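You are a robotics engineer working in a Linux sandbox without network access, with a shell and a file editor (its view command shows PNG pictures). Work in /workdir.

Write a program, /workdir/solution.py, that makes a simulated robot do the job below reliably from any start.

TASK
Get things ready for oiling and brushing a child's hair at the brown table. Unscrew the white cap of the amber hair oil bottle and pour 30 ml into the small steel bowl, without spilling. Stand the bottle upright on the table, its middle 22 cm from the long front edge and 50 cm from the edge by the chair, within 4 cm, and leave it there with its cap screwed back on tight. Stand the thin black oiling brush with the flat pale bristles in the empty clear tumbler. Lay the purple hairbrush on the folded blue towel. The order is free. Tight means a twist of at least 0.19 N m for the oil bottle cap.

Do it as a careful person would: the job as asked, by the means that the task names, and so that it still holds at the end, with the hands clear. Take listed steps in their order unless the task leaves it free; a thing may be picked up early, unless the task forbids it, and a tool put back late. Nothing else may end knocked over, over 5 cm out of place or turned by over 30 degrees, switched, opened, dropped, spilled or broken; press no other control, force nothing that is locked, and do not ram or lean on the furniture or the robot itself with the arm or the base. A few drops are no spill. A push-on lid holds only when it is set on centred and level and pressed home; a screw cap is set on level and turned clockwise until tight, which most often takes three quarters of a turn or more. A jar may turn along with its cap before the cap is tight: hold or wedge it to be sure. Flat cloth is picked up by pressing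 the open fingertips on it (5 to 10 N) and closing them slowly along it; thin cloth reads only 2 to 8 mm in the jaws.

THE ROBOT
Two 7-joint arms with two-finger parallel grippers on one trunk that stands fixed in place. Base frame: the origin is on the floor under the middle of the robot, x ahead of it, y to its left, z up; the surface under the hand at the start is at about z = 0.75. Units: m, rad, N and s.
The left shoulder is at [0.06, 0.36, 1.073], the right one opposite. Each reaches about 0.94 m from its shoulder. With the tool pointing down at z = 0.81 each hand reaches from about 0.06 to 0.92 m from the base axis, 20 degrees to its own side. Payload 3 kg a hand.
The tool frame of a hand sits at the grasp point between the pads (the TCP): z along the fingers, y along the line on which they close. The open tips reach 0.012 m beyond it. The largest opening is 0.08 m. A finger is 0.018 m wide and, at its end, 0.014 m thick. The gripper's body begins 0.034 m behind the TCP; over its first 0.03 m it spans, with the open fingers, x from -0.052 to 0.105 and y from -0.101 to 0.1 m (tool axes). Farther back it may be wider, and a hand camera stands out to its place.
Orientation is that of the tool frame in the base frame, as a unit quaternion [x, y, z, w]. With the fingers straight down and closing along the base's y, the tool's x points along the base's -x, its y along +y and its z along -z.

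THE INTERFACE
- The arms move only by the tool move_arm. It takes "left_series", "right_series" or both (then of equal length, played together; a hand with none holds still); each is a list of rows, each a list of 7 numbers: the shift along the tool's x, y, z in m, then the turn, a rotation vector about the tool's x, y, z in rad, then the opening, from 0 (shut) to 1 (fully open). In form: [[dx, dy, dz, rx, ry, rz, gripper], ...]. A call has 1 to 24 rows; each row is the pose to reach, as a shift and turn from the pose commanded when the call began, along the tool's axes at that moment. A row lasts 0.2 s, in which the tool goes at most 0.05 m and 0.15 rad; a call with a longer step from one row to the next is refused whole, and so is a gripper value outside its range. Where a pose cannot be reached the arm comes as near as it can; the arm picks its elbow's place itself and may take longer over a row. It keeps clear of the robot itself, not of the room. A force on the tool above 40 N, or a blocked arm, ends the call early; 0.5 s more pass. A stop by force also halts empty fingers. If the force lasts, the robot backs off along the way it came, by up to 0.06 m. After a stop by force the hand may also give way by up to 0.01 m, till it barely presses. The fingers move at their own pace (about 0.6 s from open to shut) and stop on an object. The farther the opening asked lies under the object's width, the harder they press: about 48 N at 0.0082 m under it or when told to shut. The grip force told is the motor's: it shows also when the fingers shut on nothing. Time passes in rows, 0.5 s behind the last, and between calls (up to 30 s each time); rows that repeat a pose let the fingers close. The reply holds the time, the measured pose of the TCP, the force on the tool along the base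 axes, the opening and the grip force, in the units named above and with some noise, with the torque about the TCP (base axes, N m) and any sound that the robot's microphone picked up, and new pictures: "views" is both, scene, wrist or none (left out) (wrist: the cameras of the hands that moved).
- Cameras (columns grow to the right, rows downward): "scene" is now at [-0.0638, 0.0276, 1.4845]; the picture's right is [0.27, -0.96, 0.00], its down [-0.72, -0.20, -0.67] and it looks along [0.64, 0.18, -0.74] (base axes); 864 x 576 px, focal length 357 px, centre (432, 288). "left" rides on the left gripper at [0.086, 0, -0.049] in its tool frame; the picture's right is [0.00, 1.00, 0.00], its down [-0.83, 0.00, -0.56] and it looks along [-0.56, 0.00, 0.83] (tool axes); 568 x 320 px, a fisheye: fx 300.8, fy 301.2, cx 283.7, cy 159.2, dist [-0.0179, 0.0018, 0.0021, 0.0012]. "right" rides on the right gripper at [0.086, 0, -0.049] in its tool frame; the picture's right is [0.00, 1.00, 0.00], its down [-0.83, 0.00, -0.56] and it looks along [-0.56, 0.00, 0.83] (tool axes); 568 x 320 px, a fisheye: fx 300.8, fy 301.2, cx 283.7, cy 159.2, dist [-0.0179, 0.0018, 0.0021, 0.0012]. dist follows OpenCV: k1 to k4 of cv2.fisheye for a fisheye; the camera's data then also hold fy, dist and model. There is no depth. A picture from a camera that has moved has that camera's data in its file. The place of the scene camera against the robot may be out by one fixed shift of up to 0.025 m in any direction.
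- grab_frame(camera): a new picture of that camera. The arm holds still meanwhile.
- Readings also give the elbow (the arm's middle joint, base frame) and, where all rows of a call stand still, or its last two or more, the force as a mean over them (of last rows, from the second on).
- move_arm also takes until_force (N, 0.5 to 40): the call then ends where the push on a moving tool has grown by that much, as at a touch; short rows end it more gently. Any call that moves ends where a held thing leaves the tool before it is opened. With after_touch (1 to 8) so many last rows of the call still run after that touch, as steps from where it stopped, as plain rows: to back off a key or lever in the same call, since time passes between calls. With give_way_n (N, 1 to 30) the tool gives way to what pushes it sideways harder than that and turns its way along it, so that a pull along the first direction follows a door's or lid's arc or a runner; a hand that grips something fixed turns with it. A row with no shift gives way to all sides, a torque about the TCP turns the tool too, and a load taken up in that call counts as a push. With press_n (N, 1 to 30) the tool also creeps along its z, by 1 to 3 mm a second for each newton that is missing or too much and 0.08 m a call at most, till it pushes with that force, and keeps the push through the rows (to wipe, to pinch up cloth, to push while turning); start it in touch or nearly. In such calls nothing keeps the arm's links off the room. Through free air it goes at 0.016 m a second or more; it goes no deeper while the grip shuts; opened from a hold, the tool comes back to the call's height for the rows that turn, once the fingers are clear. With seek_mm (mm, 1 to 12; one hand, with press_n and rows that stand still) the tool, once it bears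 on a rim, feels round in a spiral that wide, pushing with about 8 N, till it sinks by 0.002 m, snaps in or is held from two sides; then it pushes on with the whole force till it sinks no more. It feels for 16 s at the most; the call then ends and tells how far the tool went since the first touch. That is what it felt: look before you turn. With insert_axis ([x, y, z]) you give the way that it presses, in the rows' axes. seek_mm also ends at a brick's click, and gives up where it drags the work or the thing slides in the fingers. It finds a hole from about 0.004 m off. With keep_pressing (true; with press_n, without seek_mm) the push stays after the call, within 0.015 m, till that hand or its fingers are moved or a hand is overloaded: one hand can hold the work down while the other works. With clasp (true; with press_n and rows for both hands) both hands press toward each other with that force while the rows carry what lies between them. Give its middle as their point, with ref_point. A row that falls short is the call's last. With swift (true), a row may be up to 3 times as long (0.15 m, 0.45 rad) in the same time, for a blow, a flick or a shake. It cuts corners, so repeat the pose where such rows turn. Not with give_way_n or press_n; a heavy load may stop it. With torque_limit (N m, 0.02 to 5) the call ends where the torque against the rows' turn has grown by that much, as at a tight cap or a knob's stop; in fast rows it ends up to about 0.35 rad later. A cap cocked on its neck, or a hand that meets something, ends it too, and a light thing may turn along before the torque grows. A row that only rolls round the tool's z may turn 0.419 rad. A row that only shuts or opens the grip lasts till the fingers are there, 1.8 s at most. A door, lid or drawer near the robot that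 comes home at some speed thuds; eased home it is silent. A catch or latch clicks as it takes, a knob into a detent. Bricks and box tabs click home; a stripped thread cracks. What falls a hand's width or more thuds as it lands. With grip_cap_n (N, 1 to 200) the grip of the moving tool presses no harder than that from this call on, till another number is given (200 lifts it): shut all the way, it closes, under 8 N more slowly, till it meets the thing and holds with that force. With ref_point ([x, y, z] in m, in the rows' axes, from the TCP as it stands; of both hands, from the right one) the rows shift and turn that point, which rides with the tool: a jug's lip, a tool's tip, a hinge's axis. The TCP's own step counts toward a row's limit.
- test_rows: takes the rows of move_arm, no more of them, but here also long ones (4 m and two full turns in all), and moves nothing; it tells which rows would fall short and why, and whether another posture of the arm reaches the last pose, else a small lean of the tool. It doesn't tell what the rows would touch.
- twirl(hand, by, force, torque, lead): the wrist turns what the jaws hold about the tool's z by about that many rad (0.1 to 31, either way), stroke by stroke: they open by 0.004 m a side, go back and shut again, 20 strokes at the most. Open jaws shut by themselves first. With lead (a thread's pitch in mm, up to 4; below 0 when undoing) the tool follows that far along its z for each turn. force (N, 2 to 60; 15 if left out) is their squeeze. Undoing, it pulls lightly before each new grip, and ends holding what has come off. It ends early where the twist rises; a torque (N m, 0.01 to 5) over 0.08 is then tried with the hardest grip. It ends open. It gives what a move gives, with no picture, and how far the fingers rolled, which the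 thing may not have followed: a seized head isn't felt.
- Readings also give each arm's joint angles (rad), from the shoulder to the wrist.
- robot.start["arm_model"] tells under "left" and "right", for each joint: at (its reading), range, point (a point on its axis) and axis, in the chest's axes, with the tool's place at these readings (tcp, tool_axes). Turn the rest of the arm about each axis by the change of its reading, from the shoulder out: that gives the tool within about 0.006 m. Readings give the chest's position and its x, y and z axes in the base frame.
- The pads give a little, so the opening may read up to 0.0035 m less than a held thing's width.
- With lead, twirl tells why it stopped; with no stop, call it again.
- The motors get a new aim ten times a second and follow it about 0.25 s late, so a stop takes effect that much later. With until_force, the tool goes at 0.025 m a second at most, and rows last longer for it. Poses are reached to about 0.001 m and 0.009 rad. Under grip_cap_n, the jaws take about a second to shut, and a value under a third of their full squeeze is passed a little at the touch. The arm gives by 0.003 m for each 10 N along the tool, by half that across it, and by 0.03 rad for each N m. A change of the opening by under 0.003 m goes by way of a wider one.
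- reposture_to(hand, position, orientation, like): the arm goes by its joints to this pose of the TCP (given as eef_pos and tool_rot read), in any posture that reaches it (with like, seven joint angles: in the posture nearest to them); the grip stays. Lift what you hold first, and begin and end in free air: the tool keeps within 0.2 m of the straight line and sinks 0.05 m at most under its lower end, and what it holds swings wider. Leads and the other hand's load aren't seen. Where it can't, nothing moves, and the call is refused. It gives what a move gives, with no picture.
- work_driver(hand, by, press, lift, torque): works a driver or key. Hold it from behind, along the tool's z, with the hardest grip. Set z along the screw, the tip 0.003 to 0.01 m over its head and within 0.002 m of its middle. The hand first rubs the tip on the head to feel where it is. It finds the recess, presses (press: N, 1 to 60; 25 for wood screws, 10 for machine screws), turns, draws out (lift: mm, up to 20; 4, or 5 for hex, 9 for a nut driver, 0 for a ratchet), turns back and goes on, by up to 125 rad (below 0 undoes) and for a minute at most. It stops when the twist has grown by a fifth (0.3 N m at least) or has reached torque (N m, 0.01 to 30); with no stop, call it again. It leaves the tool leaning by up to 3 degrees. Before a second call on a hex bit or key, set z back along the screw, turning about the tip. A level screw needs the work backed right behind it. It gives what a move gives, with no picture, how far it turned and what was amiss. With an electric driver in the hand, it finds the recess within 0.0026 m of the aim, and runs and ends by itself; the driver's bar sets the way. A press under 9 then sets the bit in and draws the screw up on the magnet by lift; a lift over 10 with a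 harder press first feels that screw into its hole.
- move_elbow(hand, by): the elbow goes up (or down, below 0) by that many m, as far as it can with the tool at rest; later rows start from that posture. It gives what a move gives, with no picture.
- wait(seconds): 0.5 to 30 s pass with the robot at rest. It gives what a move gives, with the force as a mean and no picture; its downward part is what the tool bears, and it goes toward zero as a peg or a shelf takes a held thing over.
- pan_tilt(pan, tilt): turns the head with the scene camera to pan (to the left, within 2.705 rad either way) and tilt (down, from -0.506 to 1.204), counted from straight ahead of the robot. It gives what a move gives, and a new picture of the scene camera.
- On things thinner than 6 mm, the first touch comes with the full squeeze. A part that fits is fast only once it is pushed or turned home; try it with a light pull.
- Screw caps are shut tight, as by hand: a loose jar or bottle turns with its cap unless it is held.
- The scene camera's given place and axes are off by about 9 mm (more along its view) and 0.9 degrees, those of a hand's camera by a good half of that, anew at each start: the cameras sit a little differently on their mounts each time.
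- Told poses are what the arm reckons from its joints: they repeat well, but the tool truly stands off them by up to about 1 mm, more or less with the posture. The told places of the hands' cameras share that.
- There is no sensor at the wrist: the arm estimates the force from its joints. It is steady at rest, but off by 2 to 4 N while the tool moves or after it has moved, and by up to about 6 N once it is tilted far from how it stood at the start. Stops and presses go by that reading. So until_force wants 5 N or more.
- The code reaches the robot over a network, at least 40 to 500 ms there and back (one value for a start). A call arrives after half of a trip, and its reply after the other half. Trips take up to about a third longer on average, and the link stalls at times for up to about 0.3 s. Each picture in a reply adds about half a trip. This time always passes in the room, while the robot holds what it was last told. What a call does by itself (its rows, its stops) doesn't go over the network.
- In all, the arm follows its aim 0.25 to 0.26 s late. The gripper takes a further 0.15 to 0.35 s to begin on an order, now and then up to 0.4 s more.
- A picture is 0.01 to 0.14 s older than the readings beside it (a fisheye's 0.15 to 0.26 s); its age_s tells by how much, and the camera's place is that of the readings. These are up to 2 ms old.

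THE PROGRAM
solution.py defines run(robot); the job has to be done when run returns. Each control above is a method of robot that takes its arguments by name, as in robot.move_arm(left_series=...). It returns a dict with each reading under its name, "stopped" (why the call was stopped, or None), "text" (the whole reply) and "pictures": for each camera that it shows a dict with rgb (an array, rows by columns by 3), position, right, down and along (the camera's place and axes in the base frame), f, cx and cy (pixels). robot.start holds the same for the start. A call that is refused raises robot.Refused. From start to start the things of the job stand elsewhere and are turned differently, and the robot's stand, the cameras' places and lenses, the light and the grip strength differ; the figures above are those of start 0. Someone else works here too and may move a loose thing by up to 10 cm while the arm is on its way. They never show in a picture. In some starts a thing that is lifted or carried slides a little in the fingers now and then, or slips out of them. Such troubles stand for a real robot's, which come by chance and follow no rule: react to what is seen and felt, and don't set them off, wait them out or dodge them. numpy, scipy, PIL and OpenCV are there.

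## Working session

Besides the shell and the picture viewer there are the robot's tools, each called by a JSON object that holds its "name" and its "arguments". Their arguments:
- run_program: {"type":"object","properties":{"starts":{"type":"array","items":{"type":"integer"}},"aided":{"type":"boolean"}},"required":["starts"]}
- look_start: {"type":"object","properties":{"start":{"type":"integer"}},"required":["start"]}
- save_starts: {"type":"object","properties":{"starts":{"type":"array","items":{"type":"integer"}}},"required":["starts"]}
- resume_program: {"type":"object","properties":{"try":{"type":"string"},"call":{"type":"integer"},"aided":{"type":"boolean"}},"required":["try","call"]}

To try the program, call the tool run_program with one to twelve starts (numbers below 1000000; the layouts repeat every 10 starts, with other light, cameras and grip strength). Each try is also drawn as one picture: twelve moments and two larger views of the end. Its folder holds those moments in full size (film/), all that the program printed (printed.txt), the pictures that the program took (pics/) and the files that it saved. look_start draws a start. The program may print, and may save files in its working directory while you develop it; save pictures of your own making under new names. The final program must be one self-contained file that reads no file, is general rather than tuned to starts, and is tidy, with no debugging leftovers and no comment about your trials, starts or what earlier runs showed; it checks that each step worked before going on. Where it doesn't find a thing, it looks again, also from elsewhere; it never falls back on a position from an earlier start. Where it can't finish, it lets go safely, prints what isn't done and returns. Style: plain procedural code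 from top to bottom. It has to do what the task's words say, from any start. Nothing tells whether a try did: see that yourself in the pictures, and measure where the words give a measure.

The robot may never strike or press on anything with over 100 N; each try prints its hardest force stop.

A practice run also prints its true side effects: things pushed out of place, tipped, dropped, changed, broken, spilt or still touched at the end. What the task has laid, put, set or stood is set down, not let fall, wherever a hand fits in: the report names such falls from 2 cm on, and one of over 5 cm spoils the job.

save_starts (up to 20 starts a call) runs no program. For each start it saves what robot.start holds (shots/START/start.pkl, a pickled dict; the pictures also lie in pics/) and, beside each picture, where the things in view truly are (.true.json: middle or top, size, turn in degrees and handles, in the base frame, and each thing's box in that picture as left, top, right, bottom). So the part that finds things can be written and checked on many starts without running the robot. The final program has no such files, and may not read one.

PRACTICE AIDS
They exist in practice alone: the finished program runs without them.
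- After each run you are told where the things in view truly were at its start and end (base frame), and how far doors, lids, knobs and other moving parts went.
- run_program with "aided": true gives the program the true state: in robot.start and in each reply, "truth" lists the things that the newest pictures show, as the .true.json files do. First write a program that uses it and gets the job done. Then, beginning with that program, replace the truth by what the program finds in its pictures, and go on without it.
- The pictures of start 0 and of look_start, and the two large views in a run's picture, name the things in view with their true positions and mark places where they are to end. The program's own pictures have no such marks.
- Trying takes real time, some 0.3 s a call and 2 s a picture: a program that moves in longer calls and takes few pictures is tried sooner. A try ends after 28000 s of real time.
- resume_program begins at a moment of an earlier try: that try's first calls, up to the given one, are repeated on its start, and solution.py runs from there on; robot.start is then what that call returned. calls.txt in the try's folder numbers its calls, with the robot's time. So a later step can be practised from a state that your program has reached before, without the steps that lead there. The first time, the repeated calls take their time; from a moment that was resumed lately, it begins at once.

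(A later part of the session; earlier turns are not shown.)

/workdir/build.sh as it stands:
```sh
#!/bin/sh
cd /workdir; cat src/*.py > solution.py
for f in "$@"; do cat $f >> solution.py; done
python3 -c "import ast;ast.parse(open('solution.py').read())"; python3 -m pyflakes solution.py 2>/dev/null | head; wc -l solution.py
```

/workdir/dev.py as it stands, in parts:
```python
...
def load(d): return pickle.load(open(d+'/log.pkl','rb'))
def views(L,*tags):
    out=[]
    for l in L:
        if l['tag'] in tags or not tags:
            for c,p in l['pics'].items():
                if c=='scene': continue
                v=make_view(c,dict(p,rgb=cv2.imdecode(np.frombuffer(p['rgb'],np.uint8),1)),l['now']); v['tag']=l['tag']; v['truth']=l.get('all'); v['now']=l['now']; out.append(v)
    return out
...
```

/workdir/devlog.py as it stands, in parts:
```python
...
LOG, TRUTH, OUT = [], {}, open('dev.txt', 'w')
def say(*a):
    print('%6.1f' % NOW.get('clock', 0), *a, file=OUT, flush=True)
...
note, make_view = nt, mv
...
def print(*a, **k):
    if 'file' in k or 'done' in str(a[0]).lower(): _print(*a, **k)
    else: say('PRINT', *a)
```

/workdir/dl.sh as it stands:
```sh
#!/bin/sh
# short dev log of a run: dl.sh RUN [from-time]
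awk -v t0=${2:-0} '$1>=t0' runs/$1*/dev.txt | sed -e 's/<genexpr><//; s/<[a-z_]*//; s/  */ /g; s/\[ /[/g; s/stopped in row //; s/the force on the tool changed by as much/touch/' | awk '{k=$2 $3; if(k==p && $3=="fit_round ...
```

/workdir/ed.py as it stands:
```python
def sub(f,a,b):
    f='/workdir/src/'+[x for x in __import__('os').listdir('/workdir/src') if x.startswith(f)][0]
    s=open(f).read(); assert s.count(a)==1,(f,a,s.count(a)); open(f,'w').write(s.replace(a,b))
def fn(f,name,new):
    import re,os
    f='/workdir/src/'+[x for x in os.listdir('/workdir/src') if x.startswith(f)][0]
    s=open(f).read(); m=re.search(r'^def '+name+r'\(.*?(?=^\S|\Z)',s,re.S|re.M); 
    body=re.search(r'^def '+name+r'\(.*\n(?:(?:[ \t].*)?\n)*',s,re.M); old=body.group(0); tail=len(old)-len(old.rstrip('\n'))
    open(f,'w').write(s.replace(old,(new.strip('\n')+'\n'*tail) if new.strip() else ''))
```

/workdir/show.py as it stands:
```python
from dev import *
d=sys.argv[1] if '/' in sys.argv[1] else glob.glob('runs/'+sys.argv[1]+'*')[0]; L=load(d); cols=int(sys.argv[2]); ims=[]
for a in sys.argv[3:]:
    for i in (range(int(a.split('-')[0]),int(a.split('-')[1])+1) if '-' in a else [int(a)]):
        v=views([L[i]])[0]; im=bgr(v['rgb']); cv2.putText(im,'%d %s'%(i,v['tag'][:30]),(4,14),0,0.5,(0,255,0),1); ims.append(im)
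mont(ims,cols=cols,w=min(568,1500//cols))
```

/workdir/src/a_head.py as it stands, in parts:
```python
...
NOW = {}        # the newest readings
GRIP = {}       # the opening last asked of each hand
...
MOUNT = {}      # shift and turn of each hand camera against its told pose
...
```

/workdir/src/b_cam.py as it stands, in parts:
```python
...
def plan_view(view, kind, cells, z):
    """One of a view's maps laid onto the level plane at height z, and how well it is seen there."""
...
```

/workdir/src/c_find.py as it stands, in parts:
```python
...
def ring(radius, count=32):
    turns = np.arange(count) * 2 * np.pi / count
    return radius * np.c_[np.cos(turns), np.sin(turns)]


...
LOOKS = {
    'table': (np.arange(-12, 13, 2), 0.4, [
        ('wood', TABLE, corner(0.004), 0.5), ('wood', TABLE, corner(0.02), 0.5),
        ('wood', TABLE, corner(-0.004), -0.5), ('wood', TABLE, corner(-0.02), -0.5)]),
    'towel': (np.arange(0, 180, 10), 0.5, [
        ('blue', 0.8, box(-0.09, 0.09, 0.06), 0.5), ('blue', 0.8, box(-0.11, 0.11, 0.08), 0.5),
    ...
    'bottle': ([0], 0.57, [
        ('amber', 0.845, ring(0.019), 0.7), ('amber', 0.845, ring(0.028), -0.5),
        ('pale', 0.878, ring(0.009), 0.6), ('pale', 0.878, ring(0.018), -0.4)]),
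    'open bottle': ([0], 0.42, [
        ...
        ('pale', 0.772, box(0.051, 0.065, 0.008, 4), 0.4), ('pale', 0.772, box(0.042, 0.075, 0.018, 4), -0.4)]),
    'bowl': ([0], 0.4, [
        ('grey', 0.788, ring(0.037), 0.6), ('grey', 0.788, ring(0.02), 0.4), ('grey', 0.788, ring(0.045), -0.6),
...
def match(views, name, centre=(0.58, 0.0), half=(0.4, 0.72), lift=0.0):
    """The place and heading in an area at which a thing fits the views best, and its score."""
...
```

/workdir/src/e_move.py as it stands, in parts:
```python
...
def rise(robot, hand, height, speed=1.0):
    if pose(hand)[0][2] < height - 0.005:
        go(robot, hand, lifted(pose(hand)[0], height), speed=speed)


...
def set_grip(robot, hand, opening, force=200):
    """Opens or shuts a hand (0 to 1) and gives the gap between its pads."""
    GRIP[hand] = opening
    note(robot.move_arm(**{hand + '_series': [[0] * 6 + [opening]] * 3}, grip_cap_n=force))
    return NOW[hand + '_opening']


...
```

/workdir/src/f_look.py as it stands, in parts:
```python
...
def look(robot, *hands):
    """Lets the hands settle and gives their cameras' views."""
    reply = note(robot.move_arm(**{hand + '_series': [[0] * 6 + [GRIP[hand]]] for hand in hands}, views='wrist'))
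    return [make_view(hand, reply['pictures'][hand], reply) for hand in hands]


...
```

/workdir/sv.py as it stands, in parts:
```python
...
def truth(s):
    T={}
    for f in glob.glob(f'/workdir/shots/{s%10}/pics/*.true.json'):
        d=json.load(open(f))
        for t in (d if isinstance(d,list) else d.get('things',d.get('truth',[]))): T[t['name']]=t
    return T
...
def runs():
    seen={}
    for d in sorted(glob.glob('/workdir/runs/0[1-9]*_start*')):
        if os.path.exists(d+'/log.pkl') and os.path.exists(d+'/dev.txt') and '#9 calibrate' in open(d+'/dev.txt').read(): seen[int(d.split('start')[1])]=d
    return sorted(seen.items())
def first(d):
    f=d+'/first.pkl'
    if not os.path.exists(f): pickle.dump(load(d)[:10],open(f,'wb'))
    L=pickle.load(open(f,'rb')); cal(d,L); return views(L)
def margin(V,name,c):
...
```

```bash
cd /workdir && python3 - <<'E'
from ed import *
sub('c',"'bowl': ([0], 0.4, [","'bowl': ([0], 0.35, [")
E
cat > t75.py <<'E'
from sv import *
def part(V,c,kind,z,r):
    cells=c[:2]+ring(r)[None]; m=np.array([plan_view(v,kind,cells,z) for v in V]); return (m[:,0]*m[:,1]).sum()/m[:,1].sum()
for s,d in runs()[int(sys.argv[1])::2][::2]:
    V=first(d); T=truth(s); c=np.array(T['hair oil bottle']['centre']); t,f=margin(V,'bottle',c); o=[]
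    for p in (t[0],f[0]):
        o.append('(%.2f %.2f) '%tuple(p[:2])+' '.join('%.2f'%part(V,p,*a) for a in (('amber',.845,.019),('amber',.845,.028),('amber',.845,.016),('amber',.81,.028),('pale',.878,.009),('pale',.878,.018))))
    fb=match(V,'fallen bottle')
    print(s,*o,'fallen %.2f (%.2f %.2f)'%(fb[1],*fb[0][:2]),flush=True)
E
export OMP_NUM_THREADS=1; (timeout 575 python3 t75.py 0 > v/m0.txt 2>&1 &); timeout 565 python3 t75.py 1 > v/m1.txt 2>&1; sleep 10; sort -n v/m0.txt v/m1.txt; grep -h -E "find (fallen|open)|look_again bottle" runs/0[23]*/dev.txt | awk '{print $(NF>9?10:NF)}' | head -0; grep -h "fallen" runs/0*/dev.txt | cut -c1-140 | head
```

```text
0 (0.52 0.02) 0.55 0.34 0.52 0.27 1.00 0.21 (0.82 -0.27) 0.00 0.00 0.00 0.00 1.00 0.21 fallen 0.27 (0.53 -0.02)
1 (0.51 -0.01) 0.59 0.34 0.56 0.34 1.00 0.29 (0.97 -0.02) 0.00 0.00 0.00 0.00 0.99 0.51 fallen 0.28 (0.54 -0.03)
4 (0.51 0.04) 0.67 0.32 0.64 0.31 1.00 0.21 (0.83 -0.17) 0.00 0.00 0.00 0.00 0.88 0.17 fallen 0.31 (0.94 -0.11)
5 (0.48 -0.01) 0.57 0.29 0.57 0.30 1.00 0.25 (0.87 -0.20) 0.00 0.00 0.00 0.00 0.99 0.52 fallen 0.24 (0.25 -0.30)
8 (0.54 -0.01) 0.54 0.31 0.49 0.28 1.00 0.36 (0.96 -0.02) 0.00 0.00 0.00 0.00 0.99 0.51 fallen 0.26 (0.57 -0.29)
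9 (0.58 0.13) 0.61 0.24 0.56 0.25 1.00 0.51 (0.98 -0.00) 0.01 0.01 0.00 0.00 1.00 0.30 fallen 0.32 (0.58 0.10)
16 (0.49 0.09) 0.65 0.28 0.60 0.23 1.00 0.30 (0.82 -0.27) 0.00 0.00 0.00 0.00 0.74 0.22 fallen 0.24 (0.75 0.49)
19 (0.58 0.13) 0.61 0.27 0.58 0.27 1.00 0.47 (0.97 0.00) 0.03 0.01 0.01 0.01 1.00 0.38 fallen 0.34 (0.57 0.11)
22 (0.48 0.00) 0.56 0.30 0.54 0.29 1.00 0.23 (0.96 -0.06) 0.00 0.00 0.00 0.00 0.99 0.54 fallen 0.25 (0.48 -0.02)
23 (0.58 0.05) 0.59 0.14 0.58 0.20 0.99 0.30 (0.82 -0.30) 0.00 0.00 0.00 0.00 1.00 0.38 fallen 0.33 (0.94 -0.27)
30 (0.52 0.02) 0.58 0.36 0.54 0.29 1.00 0.21 (0.82 -0.27) 0.00 0.00 0.00 0.00 1.00 0.20 fallen 0.28 (0.53 -0.02)
31 (0.51 -0.01) 0.59 0.33 0.55 0.30 1.00 0.30 (0.83 -0.21) 0.00 0.00 0.00 0.00 0.85 0.13 fallen 0.28 (0.32 -0.21)
34 (0.51 0.04) 0.52 0.30 0.51 0.28 1.00 0.25 (0.95 -0.01) 0.00 0.00 0.00 0.00 0.94 0.37 fallen 0.28 (0.36 -0.15)
35 (0.48 -0.01) 0.60 0.30 0.60 0.31 1.00 0.25 (0.87 -0.20) 0.00 0.00 0.00 0.00 1.00 0.52 fallen 0.25 (0.44 -0.01)
38 (0.54 -0.01) 0.60 0.33 0.56 0.30 1.00 0.33 (0.96 -0.02) 0.00 0.00 0.00 0.00 0.99 0.51 fallen 0.27 (0.57 -0.29)
39 (0.58 0.13) 0.62 0.26 0.59 0.26 1.00 0.48 (0.97 -0.00) 0.02 0.01 0.01 0.01 1.00 0.30 fallen 0.33 (0.58 0.11)
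43 (0.58 0.04) 0.68 0.15 0.67 0.25 0.99 0.30 (0.82 -0.30) 0.00 0.00 0.00 0.00 0.99 0.22 fallen 0.30 (0.94 -0.27)
44 (0.51 0.04) 0.57 0.32 0.52 0.28 1.00 0.26 (0.94 -0.01) 0.00 0.00 0.00 0.00 0.98 0.30 fallen 0.29 (0.95 -0.11)
  29.1 #9 match find<survey fallen bottle [  0.534  -0.017 128.   ] 0.27  cpu 2.6
 140.3 #28 match find<survey fallen bottle [  0.954   -0.213  277.3333] 0.30  cpu 3.3
 204.5 #40 match find<survey fallen bottle [  0.528   -0.018  118.6667] 0.27  cpu 3.0
 266.3 #52 match find<survey fallen bottle [  0.53   -0.017 120.   ] 0.28  cpu 2.8
 327.2 #64 match find<survey fallen bottle [  0.954   -0.213  277.3333] 0.30  cpu 2.8
 530.2 #83 match find<survey fallen bottle [ 0.548  0.107 56.   ] 0.27  cpu 2.9
 578.8 #93 match find<survey fallen bottle [  0.588   -0.018  133.3333] 0.25  cpu 3.0
 628.6 #103 match find<survey fallen bottle [  0.953   -0.213  277.3333] 0.30  cpu 2.9
  29.0 #9 match find<survey fallen bottle [  0.534  -0.017 128.   ] 0.27  cpu 2.5
  82.5 #19 match find<survey fallen bottle [  0.955   -0.213  277.3333] 0.29  cpu 2.3
```

```bash
cd /workdir && grep -l "the fallen bottle" runs/0*/dev.txt; grep -h "fallen" runs/0*/dev.txt | awk '{for(i=1;i<=NF;i++) if($i ~ /^0\.[4-9][0-9]$/) {print; break}}' | cut -c1-140 | head; head -20 x7.py x8.py; grep -h -E "slipped|left the tool" runs/0[123]*/dev.txt | grep -v STOP | cut -c8-90 | sort | uniq -c
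cat > t76.py <<'E'
from sv import *
old=LOOKS['bottle']; new=([0],.58,[('amber', 0.845, ring(0.019), 1.1), ('amber', 0.845, ring(0.028), -0.6),('pale', 0.878, ring(0.009), 0.5), ('pale', 0.878, ring(0.018), -0.35)])
for s,d in runs()[int(sys.argv[1])::2]:
    V=first(d); T=truth(s); c=np.array(T['hair oil bottle']['centre']); LOOKS['bottle']=new; t,f=margin(V,'bottle',c); o=['%.2f e%.0f/%.2f'%(t[1],1000*np.linalg.norm(t[0][:2]-c[:2]),f[1])]
    L=[l for l in load(d) if l['tag'].startswith('look_again<come_over_b')][:2]
    for l in L:
        for LOOKS['bottle'] in (old,new):
            p,sc=match(views([l]),'bottle',c,0.14); o.append('%.2f e%.0f'%(sc,1000*np.linalg.norm(p[:2]-c[:2])))
        o.append('|')
    print(s,*o,flush=True)
E
export OMP_NUM_THREADS=1; (timeout 575 python3 t76.py 0 > v/m0.txt 2>&1 &); timeout 565 python3 t76.py 1 > v/m1.txt 2>&1; sleep 10; sort -n v/m0.txt v/m1.txt
```

```text
runs/024_start9/dev.txt
 266.3 #52 match find<survey fallen bottle [  0.53   -0.017 120.   ] 0.28  cpu 2.8
 393.9 #74 match find<survey fallen bottle [  0.53   -0.018 120.   ] 0.28  cpu 2.4
 396.9 #55 match <genexpr><find fallen bottle [ 0.493   0.061  86.6667] 0.60  cpu 2.4
 520.8 #71 match <genexpr><find fallen bottle [ 0.492   0.061  85.3333] 0.56  cpu 2.3
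 536.6 #72 match <genexpr><look_again fallen bottle [ 0.495   0.066  82.6667] 0.73  
 539.4 #73 match <genexpr><look_again fallen bottle [ 0.493   0.066  85.3333] 0.75  
1680.3 #253 match <genexpr><find fallen bottle [  0.486  -0.015 144.   ] 0.42  cpu 2.3
1746.3 #264 match <genexpr><find fallen bottle [  0.485  -0.012 144.   ] 0.42  cpu 2.2
1798.3 #274 match <genexpr><find fallen bottle [  0.431    0.048  130.6667] 0.41  cpu 2.3
1862.7 #285 match <genexpr><find fallen bottle [  0.486  -0.015 144.   ] 0.43  cpu 2.1
==> x7.py <==
def experiment(robot):
    MOUNT.update(left=np.zeros(6), right=np.zeros(6)); GRIP.update(left=0.6,right=0)
    note(robot.wait(seconds=0.5)); HELD['right']='bottle',pose('right')
    right_bottle(robot); go(robot,'right',np.array([0.45,-0.36,0.95]),tool(70,0),speed=0.5)
    s=-np.sign(NOW['right_joint angles'][6]); say(NOW['right_joint angles'])
    for k in range(2):
        note(robot.move_arm(right_series=[[0,0,0,0,0,s*1.4*(i+1)/20,0] for i in range(20)])); say(NOW['right_joint angles'],pose('right')[1][:,0])
    robot.wait(seconds=30); robot.wait(seconds=30)

==> x8.py <==
def experiment(robot):
    MOUNT.update(left=np.zeros(6), right=np.zeros(6)); GRIP.update(left=0.6,right=0)
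    note(robot.wait(seconds=0.5)); HELD['right']='bottle',pose('right')
    for hand in HANDS:
        for d in ((0,0,1),(0,1,0),(0,-1,0),(1,0,0),(-1,0,0)):
            p,a=pose(hand); say(hand,d,robot.test_rows(**{hand+'_series':rows(hand,[(p+np.array(d)*s,a) for s in (0.01,0.04)])})['text'][:260].replace('\n',' '))
    p,a=pose('left'); r=robot.move_arm(left_series=rows('left',[(p+0.03*UP,a)])); say(r['text'][:400].replace('\n',' '))
      2 PRINT Trouble: stopped in row 1 (left hand): the held thing left the tool; the comm
      1 PRINT Trouble: stopped in row 6 (left hand): the held thing left the tool; the comm
      2 PRINT Trouble: stopped in row 6 (right hand): the held thing left the tool; the com
      1 PRINT Trouble: the bottle has slipped out of the left hand
      4 PRINT Trouble: the cap has slipped out of the left hand
      1 PRINT Trouble: the hairbrush has slipped out of the left hand
      1 PRINT Trouble: the oiling brush has slipped out of the right hand
      1 TROUBLE stopped in row 1 (left hand): the held thing left the tool; the commanded p
      1 TROUBLE stopped in row 2 (left hand): the held thing left the tool; the commanded p
      1 TROUBLE stopped in row 3 (left hand): the held thing left the tool; the commanded p
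      2 TROUBLE stopped in row 6 (left hand): the held thing left the tool; the commanded p
      2 TROUBLE stopped in row 6 (right hand): the held thing left the tool; the commanded 
      1 TROUBLE the bottle has slipped out of the left hand
      1 TROUBLE the hairbrush has slipped out of the left hand
      1 TROUBLE the oiling brush has slipped out of the right hand
0 0.82 e2/0.40
1 0.84 e0/0.33
2 0.87 e1/0.32
3 0.86 e2/0.38
4 0.94 e1/0.36
5 0.84 e2/0.32
6 0.86 e1/0.41
7 0.88 e1/0.32
8 0.77 e1/0.32
9 0.76 e1/0.42
10 0.87 e2/0.39
11 0.81 e1/0.37
16 0.90 e1/0.36
19 0.78 e1/0.42
20 0.83 e2/0.40 1.06 e4 1.23 e3 | 1.00 e5 1.18 e5 |
21 0.83 e2/0.31 0.91 e1 1.01 e1 | 0.72 e2 0.83 e2 |
22 0.84 e1/0.33 0.90 e3 1.01 e3 | 0.77 e3 0.88 e3 |
23 0.90 e3/0.37 0.94 e3 1.06 e2 | 0.79 e2 0.90 e2 |
27 0.89 e2/0.36 0.93 e2 1.04 e2 | 0.84 e2 0.96 e2 |
28 0.87 e0/0.33 0.92 e3 1.04 e3 | 0.77 e4 0.90 e5 |
30 0.84 e1/0.40 0.96 e2 1.08 e2 | 0.86 e3 0.97 e3 |
31 0.84 e1/0.35 0.91 e3 1.02 e3 | 0.75 e2 0.86 e3 |
32 0.82 e2/0.36 0.91 e4 1.02 e4 | 0.78 e3 0.89 e3 |
33 0.96 e2/0.42 0.98 e2 1.11 e2 | 0.81 e2 0.95 e2 |
34 0.79 e1/0.35 0.90 e4 0.99 e4 | 0.72 e4 0.83 e5 |
35 0.87 e2/0.33 0.90 e2 1.01 e2 | 0.72 e4 0.84 e5 |
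36 0.87 e0/0.40 1.01 e2 1.16 e2 | 0.87 e3 1.03 e4 |
37 0.72 e1/0.40 0.92 e4 1.02 e4 | 0.79 e5 0.91 e5 |
38 0.81 e0/0.33 0.91 e4 1.02 e4 | 0.76 e3 0.89 e3 |
39 0.78 e0/0.41 0.96 e3 1.09 e4 | 0.79 e4 0.92 e4 |
41 0.82 e4/0.36 0.96 e3 1.07 e3 | 0.77 e3 0.90 e3 |
42 0.86 e1/0.33 0.91 e4 1.02 e4 | 0.78 e3 0.87 e3 |
43 0.96 e2/0.41 0.98 e1 1.12 e1 | 0.81 e3 0.96 e4 |
44 0.82 e1/0.39 0.92 e2 1.03 e3 | 0.74 e5 0.86 e5 |
46 0.71 e0/0.40 0.90 e3 0.99 e3 | 0.75 e4 0.85 e4 |
48 0.83 e1/0.32 0.92 e3 1.02 e3 | 0.72 e4 0.83 e4 |
```

```bash
cd /workdir && python3 - <<'E'
from ed import *
sub('c',"""        ('amber', 0.845, ring(0.019), 0.7), ('amber', 0.845, ring(0.028), -0.5),
        ('pale', 0.878, ring(0.009), 0.6), ('pale', 0.878, ring(0.018), -0.4)]),""","""        ('amber', 0.845, ring(0.019), 1.1), ('amber', 0.845, ring(0.028), -0.6),
        ('pale', 0.878, ring(0.009), 0.5), ('pale', 0.878, ring(0.018), -0.35)]),""")
E
W=150 ./dl.sh 024_start9 330 | grep -v -E "read_oil|find (table|tumbler|oiling|bowl)" | head -50; grep -l "1680.3 #253" runs/*/dev.txt
```

```text
 333.3 PRINT Trouble: the top of the bottle is not to be made out
 343.1 PRINT Trouble: the top of the bottle is not to be made out
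 343.1 TROUBLE the top of the bottle is not to be made out
 353.0 PRINT Trouble while letting go: the top of the bottle is not to be made out
 396.9 #55 match find towel [0.488 0.32 91.6667] 0.74 err [-2. -10.] -178 
 396.9 #55 match find hairbrush [0.388 0.027 78. ] 0.76 err [-1. -3.] 0 cpu 2.6
 396.9 #55 match find hairbrush [0.386 0.015 80. ] 0.30 err [-3. -15.] 2 cpu 2.6
 396.9 #55 match find hairbrush [0.389 0.075 77. ] 0.22 err [-0. 45.] -1 cpu 2.5
 396.9 #55 match find bottle [0.876 -0.174 0. ] 0.42 err [380. -241.] 4 
 396.9 #55 match find fallen bottle [0.493 0.061 86.6667] 0.60 cpu 2.4
 396.9 #55 choose pick_up the hairbrush ('left', -0.065, 0) of 8 
 421.4 #56 match look_again hairbrush [0.385 0.034 78. ] 0.84 err [-4. 4.] 0 
 424.5 #57 match look_again hairbrush [0.385 0.035 78. ] 0.92 err [-4. 5.] 0 
 432.1 #57 lower pick_up False z 0.7655 aim 0.7655 
 434.2 #57 set_grip pick_up left 0.00 -> 0.0283 35.6N 
 437.6 #57 choose carry_hairbrush the towel 0 of 2 
 443.6 #58 towel_misfit carry_hairbrush 0.00127 
 451.4 STOP lower 24 (left hand): the force on the tool changed by as muc [] [0.4903, 0.2544, 0.8205] [0.4497, -0.42, 1.1006]
 451.4 #58 lower carry_hairbrush True z 0.8205 aim 0.8000 
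 457.9 #59 match look_again towel [0.498 0.35 91.6667] 0.70 err [8. 20.] -178 
 459.3 #60 match look_again hairbrush [0.488 0.315 90. ] 0.87 err [-4. -1.] 0 
 464.8 #60 choose pick_up the oiling brush ('left', -0.06, 180) of 21 
 472.9 #61 match look_again oiling brush [0.405 -0.175 185.8333] 0.40 err [-3. 3.] -0 
 472.9 PRINT Trouble: the oiling brush is no longer to be seen
 472.9 TROUBLE the oiling brush is no longer to be seen
 520.8 #71 match find bottle [0.879 -0.069 0. ] 0.51 err [383. -136.] 4 
 520.8 #71 match find fallen bottle [0.492 0.061 85.3333] 0.56 cpu 2.3
 520.8 #71 choose pick_up the fallen bottle ('right', -0.029, 30) of 7 
 536.6 #72 match look_again fallen bottle [0.495 0.066 82.6667] 0.73 
 539.4 #73 match look_again fallen bottle [0.493 0.066 85.3333] 0.75 
 546.9 #73 lower pick_up False z 0.7667 aim 0.7670 
 548.9 #73 set_grip pick_up right 0.00 -> 0.0422 35.1N 
 581.3 #75 fit_round fit_bottle [0.4846 -0.0267 1.0423] tilt [0.1 0.1] q 0.42 err [-5.4 -7.7 3.3] 
 589.4 #75 lower grip_top False z 1.0465 aim 1.0463 
 591.5 #75 set_grip grip_top left 0.00 -> 0.0237 35.3N 
 621.6 STOP unscrew_cap it has come off its thread and is still held ['rolled: -5.428'] [0.4893, -0.0197, 1.0558] [0.4893, -0.0154, 0.9472]
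 636.1 #76 bare_spot cap_spot [0.51 0.09] 
 636.1 #76 choose heading_at the cap 60 of 13 
 648.2 STOP lower 18 (left hand): the force on the tool changed by as muc [] [0.5105, 0.0898, 0.7691] [0.4888, -0.2, 0.9468]
 648.2 #76 lower set_cap_down True z 0.7691 aim 0.7600 
 656.4 #76 choose set_up_pouring the bowl 105 of 6 
 661.4 #76 choose set_up_pouring look into the bowl (array([0.5108, 0.0034, 0.9171]), array([-255., 98., 0.])) of 6 
 664.9 #77 match look_again bowl [0.527 -0.068 0. ] 0.96 err [-3. 2.] 90 
 670.9 #78 match look_again bowl [0.526 -0.066 0. ] 0.96 err [-4. 4.] 90 
 731.3 #100 choose heading_at the cap 60 of 13 
 736.3 #101 match look_again cap [0.508 0.095 0. ] 1.00 err [-1. 4.] -111 
 739.1 #102 match look_again cap [0.507 0.099 0. ] 1.00 err [-2. 8.] -111 
 748.6 #104 fit_loose_cap inspect_cap (array([0.508 , 0.098 , 0.7625]), 'upright', None) err [-1. 7.] -111 
 748.6 #104 fit_round fetch_cap [0.5074 0.0978 0.7626] tilt [0. 0.] q 0.36 err [-1.6 6.8 1.6] 
 748.6 PRINT Trouble: the cap does not stand upright
runs/024_start9/dev.txt
```

```bash
cd /workdir && for r in 029_start22 030_start34 031_start33 031_start38; do echo == $r; W=125 ./dl.sh $r | grep -E "cap" | grep -v -E "choose|cap_slide|fit_round" | awk '$1<560' | head -24; done
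```

```text
== 029_start22
 269.4 STOP unscrew_cap it has come off its thread and is still held ['rolled: -5.428'] [0.4888, -0.0201, 1.0457] [0.4881, -0
 283.5 #32 bare_spot cap_spot [0.515 0.04 ] 
 288.4 STOP set_cap_down 8 (left hand): the held thing left the tool; the comman [] [0.5155, 0.0405, 0.8575] [0.4899, -0.3, 0
 288.4 PRINT Trouble: the cap has slipped out of the left hand
 403.8 #70 fit_loose_cap cap_candidates 0.93 [0.515 0.039 0. ] None err [1. -1.] -179 
 403.8 #70 fit_loose_cap cap_candidates 0.37 [0.62 0.197 0. ] None err [106. 157.] -179 
 403.8 #70 fit_loose_cap cap_candidates 0.52 [0.396 -0.091 0. ] 70 err [-118. -131.] -179 
 403.8 #70 fit_loose_cap cap_candidates 0.50 [0.389 -0.145 0. ] 40 err [-125. -185.] -179 
 403.8 #70 fit_loose_cap cap_candidates 0.46 [0.639 0.271 0. ] 140 err [125. 231.] -179 
 403.8 #70 fit_loose_cap cap_candidates 0.45 [0.675 0.244 0. ] 50 err [161. 204.] -179 
 403.8 #70 fit_loose_cap cap_candidates 0.49 [0.712 0.362 0. ] 140 err [198. 322.] -179 
 403.8 #70 fit_loose_cap cap_candidates 0.35 [0.744 0.337 0. ] 140 err [230. 297.] -179 
 403.8 #70 fit_loose_cap cap_candidates 0.51 [0.554 0.359 0. ] 50 err [40. 319.] -179 
 403.8 #70 fit_loose_cap cap_candidates 0.52 [0.593 0.326 0. ] 50 err [79. 286.] -179 
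 403.8 #70 fit_loose_cap cap_candidates 0.41 [0.685 0.433 0. ] 120 err [171. 393.] -179 
 403.8 #70 fit_loose_cap cap_candidates 0.49 [0.638 0.462 0. ] 50 err [124. 422.] -179 
 428.2 #71 fit_loose_cap locate_cap 1.00 [0.514 0.041 0. ] None err [0. 1.] -179 
 436.8 #73 fit_loose_cap locate_cap 0.98 [0.513 0.041 0. ] None err [-1. 1.] -179 
 448.0 STOP fetch_cap 3 (left hand): the held thing left the tool; the comman [] [0.5135, 0.0389, 0.8186] [0.4885, -0.3387, 0
 448.0 PRINT Trouble: the cap has slipped out of the left hand
 477.9 #78 fit_loose_cap cap_candidates 0.91 [0.511 0.034 0. ] None err [-3. -2.] -175 cpu 1.5
 477.9 #78 fit_loose_cap cap_candidates 0.35 [0.619 0.2 0. ] 40 err [105. 164.] -175 cpu 1.8
 477.9 #78 fit_loose_cap cap_candidates 0.56 [0.396 -0.092 0. ] 60 err [-118. -128.] -175 
 477.9 #78 fit_loose_cap cap_candidates 0.50 [0.639 0.272 0. ] 140 err [125. 236.] -175 
== 030_start34
 255.7 STOP unscrew_cap it has come off its thread and is still held ['rolled: -5.428'] [0.49, -0.0206, 1.0455] [0.4892, -0.0
 269.6 #34 bare_spot cap_spot [0.575 0.06 ] 
 274.1 STOP set_cap_down 9 (left hand): the held thing left the tool; the comman [] [0.5743, 0.0608, 0.7988] [0.4896, -0.3003
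 274.1 PRINT Trouble: the cap has slipped out of the left hand
 386.2 #75 fit_loose_cap cap_candidates 0.96 [0.573 0.06 0. ] None 
 386.2 #75 fit_loose_cap cap_candidates 0.96 [0.496 -0.176 0. ] 160 
 386.2 #75 fit_loose_cap cap_candidates 0.35 [0.619 0.298 0. ] None 
 386.2 #75 fit_loose_cap cap_candidates 0.94 [0.573 0.06 0. ] None cpu 1.5
 386.2 #75 fit_loose_cap cap_candidates 0.58 [0.595 0.425 0. ] 50 
 386.2 #75 fit_loose_cap cap_candidates 0.44 [0.674 0.345 0. ] 50 
 386.2 #75 fit_loose_cap cap_candidates 0.44 [0.64 0.374 0. ] 50 
 386.2 #75 fit_loose_cap cap_candidates 0.82 [0.538 -0.119 0. ] 70 
 386.2 #75 fit_loose_cap cap_candidates 0.31 [0.748 0.433 0. ] 140 
 386.2 #75 fit_loose_cap cap_candidates 0.44 [0.714 0.46 0. ] 140 
 386.2 #75 fit_loose_cap cap_candidates 0.48 [0.555 0.459 0. ] 40 
 386.2 #75 fit_loose_cap cap_candidates 0.16 [0.689 0.364 0. ] 60 
 386.2 #75 fit_loose_cap cap_candidates 0.21 [0.723 0.403 0. ] 50 
 413.4 #76 fit_loose_cap locate_cap 0.77 [0.492 -0.179 0. ] 170 
 421.7 #78 fit_loose_cap locate_cap 0.57 [0.491 -0.184 0. ] 80 
 430.0 #79 fit_loose_cap locate_cap 1.00 [0.575 0.061 0. ] None 
 438.3 #81 fit_loose_cap locate_cap 1.00 [0.575 0.062 0. ] None 
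 475.7 #84 lower screw_cap_on True z 1.0423 aim 1.0353 
 502.8 STOP screw_cap_on the twist at the wrist rose to the torque asked for ['rolled: 4.468'] [0.49, -0.0202, 1.039] [0.4892
== 031_start33
 238.3 STOP unscrew_cap it has come off its thread and is still held ['rolled: -5.428'] [0.4894, -0.0184, 1.0456] [0.4881, -0
 252.3 #33 bare_spot cap_spot [0.475 -0.01 ] 
 256.3 STOP set_cap_down 10 (left hand): the held thing left the tool; the comma [] [0.4997, 0.0251, 1.0699] [0.4887, -0.3496
 256.3 PRINT Trouble: the cap has slipped out of the left hand
 367.6 #79 fit_loose_cap cap_candidates 0.92 [0.462 0.014 0. ] None 
 367.6 #79 fit_loose_cap cap_candidates 0.27 [0.671 0.196 0. ] None cpu 1.5
 367.6 #79 fit_loose_cap cap_candidates 0.52 [0.644 0.326 0. ] 40 
 367.6 #79 fit_loose_cap cap_candidates 0.41 [0.608 0.357 0. ] 60 
 367.6 #79 fit_loose_cap cap_candidates 0.47 [0.691 0.271 0. ] 40 cpu 2.0
 367.6 #79 fit_loose_cap cap_candidates 0.49 [0.723 0.243 0. ] 40 cpu 2.1
 367.6 #79 fit_loose_cap cap_candidates 0.34 [0.794 0.337 0. ] 140 
 367.6 #79 fit_loose_cap cap_candidates 0.47 [0.762 0.361 0. ] 150 
 367.6 #79 fit_loose_cap cap_candidates 0.67 [0.575 -0.18 0. ] 60 
 367.6 #79 fit_loose_cap cap_candidates 0.40 [0.546 0.194 0. ] 150 cpu 1.6
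 367.6 #79 fit_loose_cap cap_candidates 0.44 [0.728 0.447 0. ] 120 
 393.3 #80 fit_loose_cap locate_cap 1.00 [0.462 0.017 0. ] None 
 397.9 #81 bare_spot cap_spot [0.42 -0.03] 
 403.1 #82 fit_loose_cap locate_cap 1.00 [0.462 0.017 0. ] None 
 410.2 #82 lower move_cap False z 0.7685 aim 0.7690 
 423.0 #82 lower set_cap_down True z 0.7685 aim 0.7600 
 432.5 #83 fit_loose_cap locate_cap 1.00 [0.419 -0.028 0. ] None 
 440.8 #85 fit_loose_cap locate_cap 0.97 [0.421 -0.029 0. ] None 
 446.2 #86 bare_spot cap_spot [0.42 -0.03] 
 452.0 #87 fit_loose_cap locate_cap 1.00 [0.419 -0.028 0. ] None 
== 031_start38
 273.7 STOP unscrew_cap it has come off its thread and is still held ['rolled: -5.428'] [0.4899, -0.0191, 1.0452] [0.4888, -0
 288.9 #27 bare_spot cap_spot [0.515 0.04 ] 
 300.2 #27 lower set_cap_down True z 0.7632 aim 0.7600 
 352.1 #32 fit_loose_cap locate_cap 0.00 [0.515 0.04 0. ] None 
 352.1 PRINT Trouble: the cap is not to be made out
 385.7 #37 fit_loose_cap cap_candidates 0.93 [0.578 0.031 0. ] None 
 385.7 #37 fit_loose_cap cap_candidates 0.30 [0.621 0.247 0. ] None cpu 1.7
 385.7 #37 fit_loose_cap cap_candidates 0.51 [0.73 0.144 0. ] None cpu 1.7
 385.7 #37 fit_loose_cap cap_candidates 0.54 [0.556 0.41 0. ] 50 
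 385.7 #37 fit_loose_cap cap_candidates 0.46 [0.674 0.292 0. ] 40 cpu 1.6
 385.7 #37 fit_loose_cap cap_candidates 0.44 [0.638 0.319 0. ] 140 
 385.7 #37 fit_loose_cap cap_candidates 0.52 [0.594 0.377 0. ] 50 
 385.7 #37 fit_loose_cap cap_candidates 0.33 [0.744 0.387 0. ] 140 
 385.7 #37 fit_loose_cap cap_candidates 0.44 [0.712 0.412 0. ] 150 
 385.7 #37 fit_loose_cap cap_candidates 0.46 [0.758 0.133 0. ] 40 
 385.7 #37 fit_loose_cap cap_candidates 0.24 [0.72 0.351 0. ] 50 
 385.7 #37 fit_loose_cap cap_candidates 0.24 [0.695 0.32 0. ] 50 
 385.7 #37 fit_loose_cap cap_candidates 0.24 [0.687 0.31 0. ] 50 cpu 1.6
 415.2 #38 fit_loose_cap locate_cap 1.00 [0.577 0.036 0. ] None 
 424.6 #40 fit_loose_cap locate_cap 0.98 [0.578 0.033 0. ] None 
 430.6 #41 bare_spot cap_spot [0.515 0.04 ] 
 436.4 #42 fit_loose_cap locate_cap 1.00 [0.578 0.034 0. ] None 
 444.5 #42 lower move_cap False z 0.7681 aim 0.7676 
 461.0 #42 lower set_cap_down True z 0.7739 aim 0.7600 
```

```bash
cd /workdir && W=125 ./dl.sh 031_start38 410 | grep -E "cap" | awk '$1<640' | head -40; python3 show.py 031_start38 3 27 32 39 40 44 45 49 50 55
```

```text
 415.2 #38 fit_loose_cap locate_cap 1.00 [0.577 0.036 0. ] None 
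 424.6 #40 fit_loose_cap locate_cap 0.98 [0.578 0.033 0. ] None 
 430.6 #41 bare_spot cap_spot [0.515 0.04 ] 
 430.6 #41 choose way_to the cap (100, 50) of 124 
 436.4 #42 fit_loose_cap locate_cap 1.00 [0.578 0.034 0. ] None 
 436.4 #42 choose way_to the cap (90, 114) of 37 
 444.5 #42 lower move_cap False z 0.7681 aim 0.7676 
 461.0 #42 lower set_cap_down True z 0.7739 aim 0.7600 
 464.4 #42 choose way_to the cap (90, 90) of 76 
 471.1 #43 fit_loose_cap locate_cap 0.99 [0.521 0.048 0. ] 90 
 480.5 #45 fit_loose_cap locate_cap 0.94 [0.521 0.046 0. ] 90 
 486.5 #46 bare_spot cap_spot [0.51 0.035] 
 486.5 #46 choose way_to the cap (90, 50) of 77 
 492.3 #47 fit_loose_cap locate_cap 0.91 [0.521 0.047 0. ] 90 
 492.3 #47 choose way_to the cap (90, 114) of 39 
 500.5 #47 lower move_cap False z 0.7676 aim 0.7676 
 516.4 #47 lower set_cap_down True z 0.7720 aim 0.7600 
 519.9 #47 choose way_to the cap (100, 90) of 75 
 526.6 #48 fit_loose_cap locate_cap 1.00 [0.51 0.043 0. ] None 
 536.0 #50 fit_loose_cap locate_cap 0.95 [0.511 0.042 0. ] None 
 536.0 #50 fit_round fetch_cap [0.5108 0.042 0.7601] tilt [0. 0.] q 0.81 
 553.4 #51 fit_round cap_slide [0.5097 0.0398 1.0842] tilt [0. 0.] q 0.65 
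 553.4 #51 cap_slide screw_cap_on 0.0014 
 577.0 #53 lower screw_cap_on True z 1.0407 aim 1.0348 
 605.6 STOP screw_cap_on the twist at the wrist rose to the torque asked for ['rolled: 4.294'] [0.4905, -0.0202, 1.0382] [0.4
```

View /workdir/v/a.png

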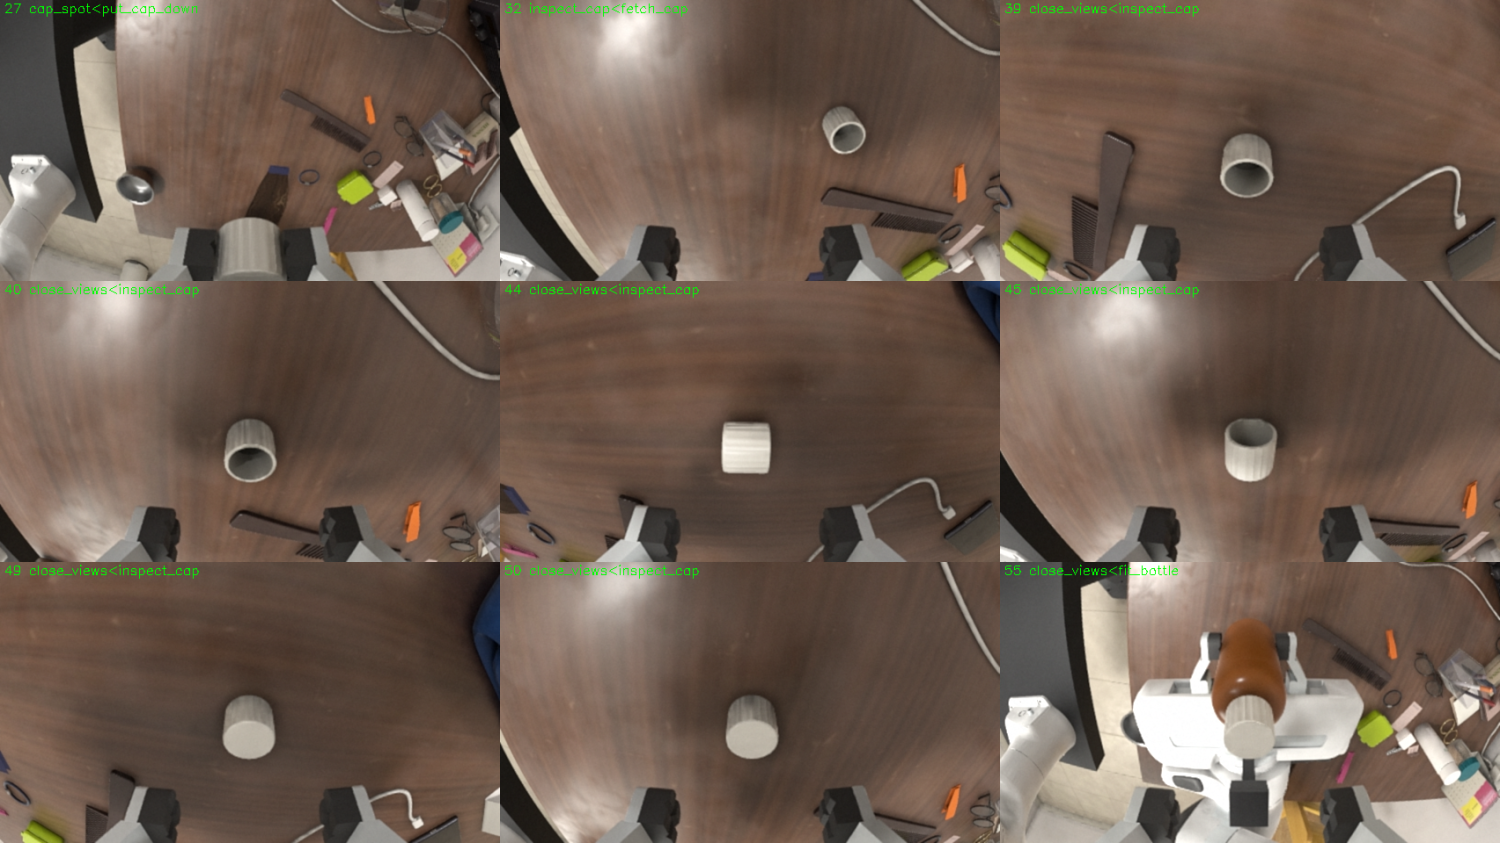

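```bash
cd /workdir && awk '$2>283 && $2<310' runs/031_start38/calls.txt | cut -c1-200; cat x9.py; ls runs/031_start38/film
```

```text
119 284.4 s move_arm
120 287.9 s move_arm
121 288.9 s move_arm
122 289.5 s test_rows
123 291.0 s move_arm
124 293.7 s move_arm
125 295.0 s move_arm
126 300.2 s move_arm
127 302.0 s move_arm
128 303.7 s move_arm
129 304.0 s test_rows
130 305.9 s move_arm
131 308.1 s move_arm
132 308.4 s test_rows
133 308.8 s test_rows
def experiment(robot):
    MOUNT.update(zip(HANDS, np.array([[ 0.0019,-0.0063,0.0039,-0.0028,-0.0031,-0.0005],[ 0.0042,0.0032,-0.0096,0.0036,0.007,-0.0001]]))); GRIP.update(left=0.6,right=0)
    note(robot.wait(seconds=0.5)); HELD['right']='bottle',pose('right')
    array=np.array
    PLACES.update({'table': array([0.566, 0.06 , 0.   ]), 'towel': array([ 0.482,  0.332, 90.   ]), 'tumbler': array([0.698, 0.23 , 0.   ]), 'bowl': array([ 0.531, -0.064,  0.   ]), 'hairbrush': array([ 0.485,  0.321, 91.   ]), 'standing brush': array([0.698, 0.23 , 0.   ]), 'cap': array([0.51, 0.09, 0.  ])})
    DONE.update(('oil','bowl'))
    try:
        close_bottle(robot); take_bottle_back(robot); stand_bottle(robot, PLACES['table'], 0.02); park(robot,'left')
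    except Trouble as t: say('FAILED',t)
00_0s.png
01_63s.png
02_111s.png
03_185s.png
04_324s.png
05_506s.png
06_839s.png
07_1060s.png
08_1331s.png
09_1651s.png
10_2034s.png
11_2431s.png
```

```bash
cd /workdir && cat > x10.py <<'E'
def experiment(robot):
    MOUNT.update(left=np.zeros(6), right=np.zeros(6)); GRIP.update(left=0,right=0)
    note(robot.start); say(NOW['left_opening'], NOW['left_grasp_force'], NOW['left_eef_pos'], NOW['left_ft_force'], robot.start.get('text','')[:300])
    note(robot.wait(seconds=0.5))
    def snap():
        look(robot,'left'); t=TRUTH.get('oil bottle cap'); say(NOW['left_opening'], NOW['left_grasp_force'], NOW['left_eef_pos'], NOW['left_ft_force'], t and (t['centre'], t.get('tilt')))
    snap()
    set_grip(robot,'left',0.6); snap()
    rise(robot,'left',0.83,speed=0.4); snap()
E
./build.sh devlog.py x10.py
```

```text
1786 solution.py
```

{"name": "resume_program", "arguments": {"try": "031_start38", "call": 126, "aided": true}}

```text
start 38: the program ran to its end; ended at 309 s after 6 calls; force stops 0; side effects: oil is still touched; picture: runs/032_start38/film.png
truly, at the start (base frame, m): hair oil bottle middle [0.537, -0.007, 0.811], turned -4.0 degrees; steel oil bowl middle [0.331, -0.27, 0.769], turned 73.0 degrees; table front strip top [0.428, 0.14, 0.75], turned -90.0 degrees; oiling brush middle [0.498, -0.328, 0.754], turned 67.0 degrees; tumbler middle [0.716, 0.161, 0.796], turned 5.0 degrees; hairbrush middle [0.384, -0.011, 0.77], turned -77.0 degrees; folded hand towel middle [0.402, 0.279, 0.777], turned 66.0 degrees; oil bottle cap middle [0.537, -0.007, 0.869], turned -4.0 degrees; charging plug middle [0.624, 0.245, 0.753], turned 141.0 degrees; hair piece middle [0.61, -0.325, 0.753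], its own corners [[0.591, -0.185, 0.753], [0.571, -0.425, 0.753], [0.643, -0.465, 0.753], [0.629, -0.185, 0.753]], 100% lying open; hair band middle [0.675, -0.203, 0.752]; dressing comb middle [0.67, -0.078, 0.752], turned -20.0 degrees; phone middle [0.696, 0.352, 0.754], turned 141.0 degrees; charging cable middle [0.801, 0.127, 0.762]; card wallet flap middle [0.947, 0.169, 0.869], turned to -0.0 degrees (shut 0.0, open 170.0); card wallet middle [0.947, 0.17, 0.862], turned -36.0 degrees
truly, at the end (base frame, m): hair oil bottle middle [0.49, -0.305, 0.978], turned -5.0 degrees; steel oil bowl middle [0.331, -0.27, 0.769], turned 73.0 degrees; table front strip top [0.428, 0.14, 0.75], turned -90.0 degrees; oiling brush middle [0.714, 0.184, 0.832], turned -84.0 degrees; tumbler middle [0.716, 0.161, 0.796], turned 5.0 degrees; hairbrush middle [0.408, 0.279, 0.825], turned -111.0 degrees; folded hand towel middle [0.402, 0.279, 0.777], turned 66.0 degrees; oil bottle cap middle [0.527, 0.039, 0.761], turned 167.0 degrees; dressing comb middle [0.67, -0.078, 0.752], turned -20.0 degrees; hair piece middle [0.61, -0.325, 0.753], its own corners [[0.591, -0.185, 0.753], [0.571, -0.425, 0.753], [0.643, -0.465, 0.753], [0.629, -0.185, 0.753]], 100% lying open; orange hair clip jaw middle [0.739, -0.037, 0.758], turned to -0.0 degrees (shut 0.0, open 26.0); orange hair clip middle [0.738, -0.035, 0.751], turned -61.0 degrees; hair band crimp middle [0.675, -0.219, 0.753], turned -90.0 degrees; hair band middle [0.675, -0.203, 0.752]; charging cable middle [0.801, 0.127, 0.762]; hair band middle [0.795, -0.139, 0.752]
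truly, parts that move: card wallet flap turns from 0 (shut) to 170 (open) degrees: -0 at the start, -0 to -0 on the way, -0 at the end; pin box lid turns from 0 (shut) to 115 (open) degrees: -0 at the start, -0 to -0 on the way, -0 at the end; section clip jaw turns from 0 (shut) to 26 (open) degrees: -0 at the start, -0 to -0 on the way, -0 at the end; orange hair clip jaw turns from 0 (shut) to 26 (open) degrees: -0 at the start, -0 to -0 on the way, -0 at the end; trinket box lid turns from 0 (shut) to 105 (open) degrees: -0 at the start, -0 to -0 on the way, -0 at the end; radio tuning knob turns from 0 (shut) to 270 (open) degrees: 0 at the start, 0 to 0 on the way, 0 at the end; radio volume knob turns from 0 (shut) to 270 (open) degrees: 0 at the start, 0 to 0 on the way, 0 at the end; sticker booklet cover turns from 0 (shut) to 180 (open) degrees: -0 at the start, -0 to -0 on the way, -0 at the end
```

```bash
cd /workdir && cut -c1-420 runs/032_start38/dev.txt; python3 show.py 032_start38 3 0-2
```

```text
 300.2 STOP experiment stopped in row 21 (left hand): the force on the tool changed by as muc [] [0.5155, 0.0395, 0.7629] [0.489, -0.3001, 0.9474]
 300.2 0.024 44.0 [0.5155, 0.0395, 0.7629] [0.2, 1.3, 3.1] clock: 300.2
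left_eef_pos: [0.5155, 0.0395, 0.7629]
left_tool_rot: [0.708, 0.706, -0.002, 0.001]
left_ft_force: [0.2, 1.3, 3.1]
left_moment: [-0.31, 0.02, 0.12]
left_opening: 0.024
left_grasp_force: 44.0
left_joint angles: [0.298, 0.611, 0.279, 2.145, -0.377, 0.431, -0.698]
left_elbow: [0.2892, 0.26
 302.6 0.024 43.5 [0.5155, 0.0395, 0.7629] [0.5, 1.1, 2.5] ([0.515, 0.039, 0.761], 0)
 305.7 0.048 0.1 [0.5155, 0.0395, 0.7629] [0.3, 1.0, 2.2] ([0.527, 0.039, 0.761], 1)
 308.7 0.048 0.1 [0.5149, 0.0396, 0.8298] [1.9, 0.9, 1.4] ([0.527, 0.039, 0.761], 0)
 308.7 END set()
```

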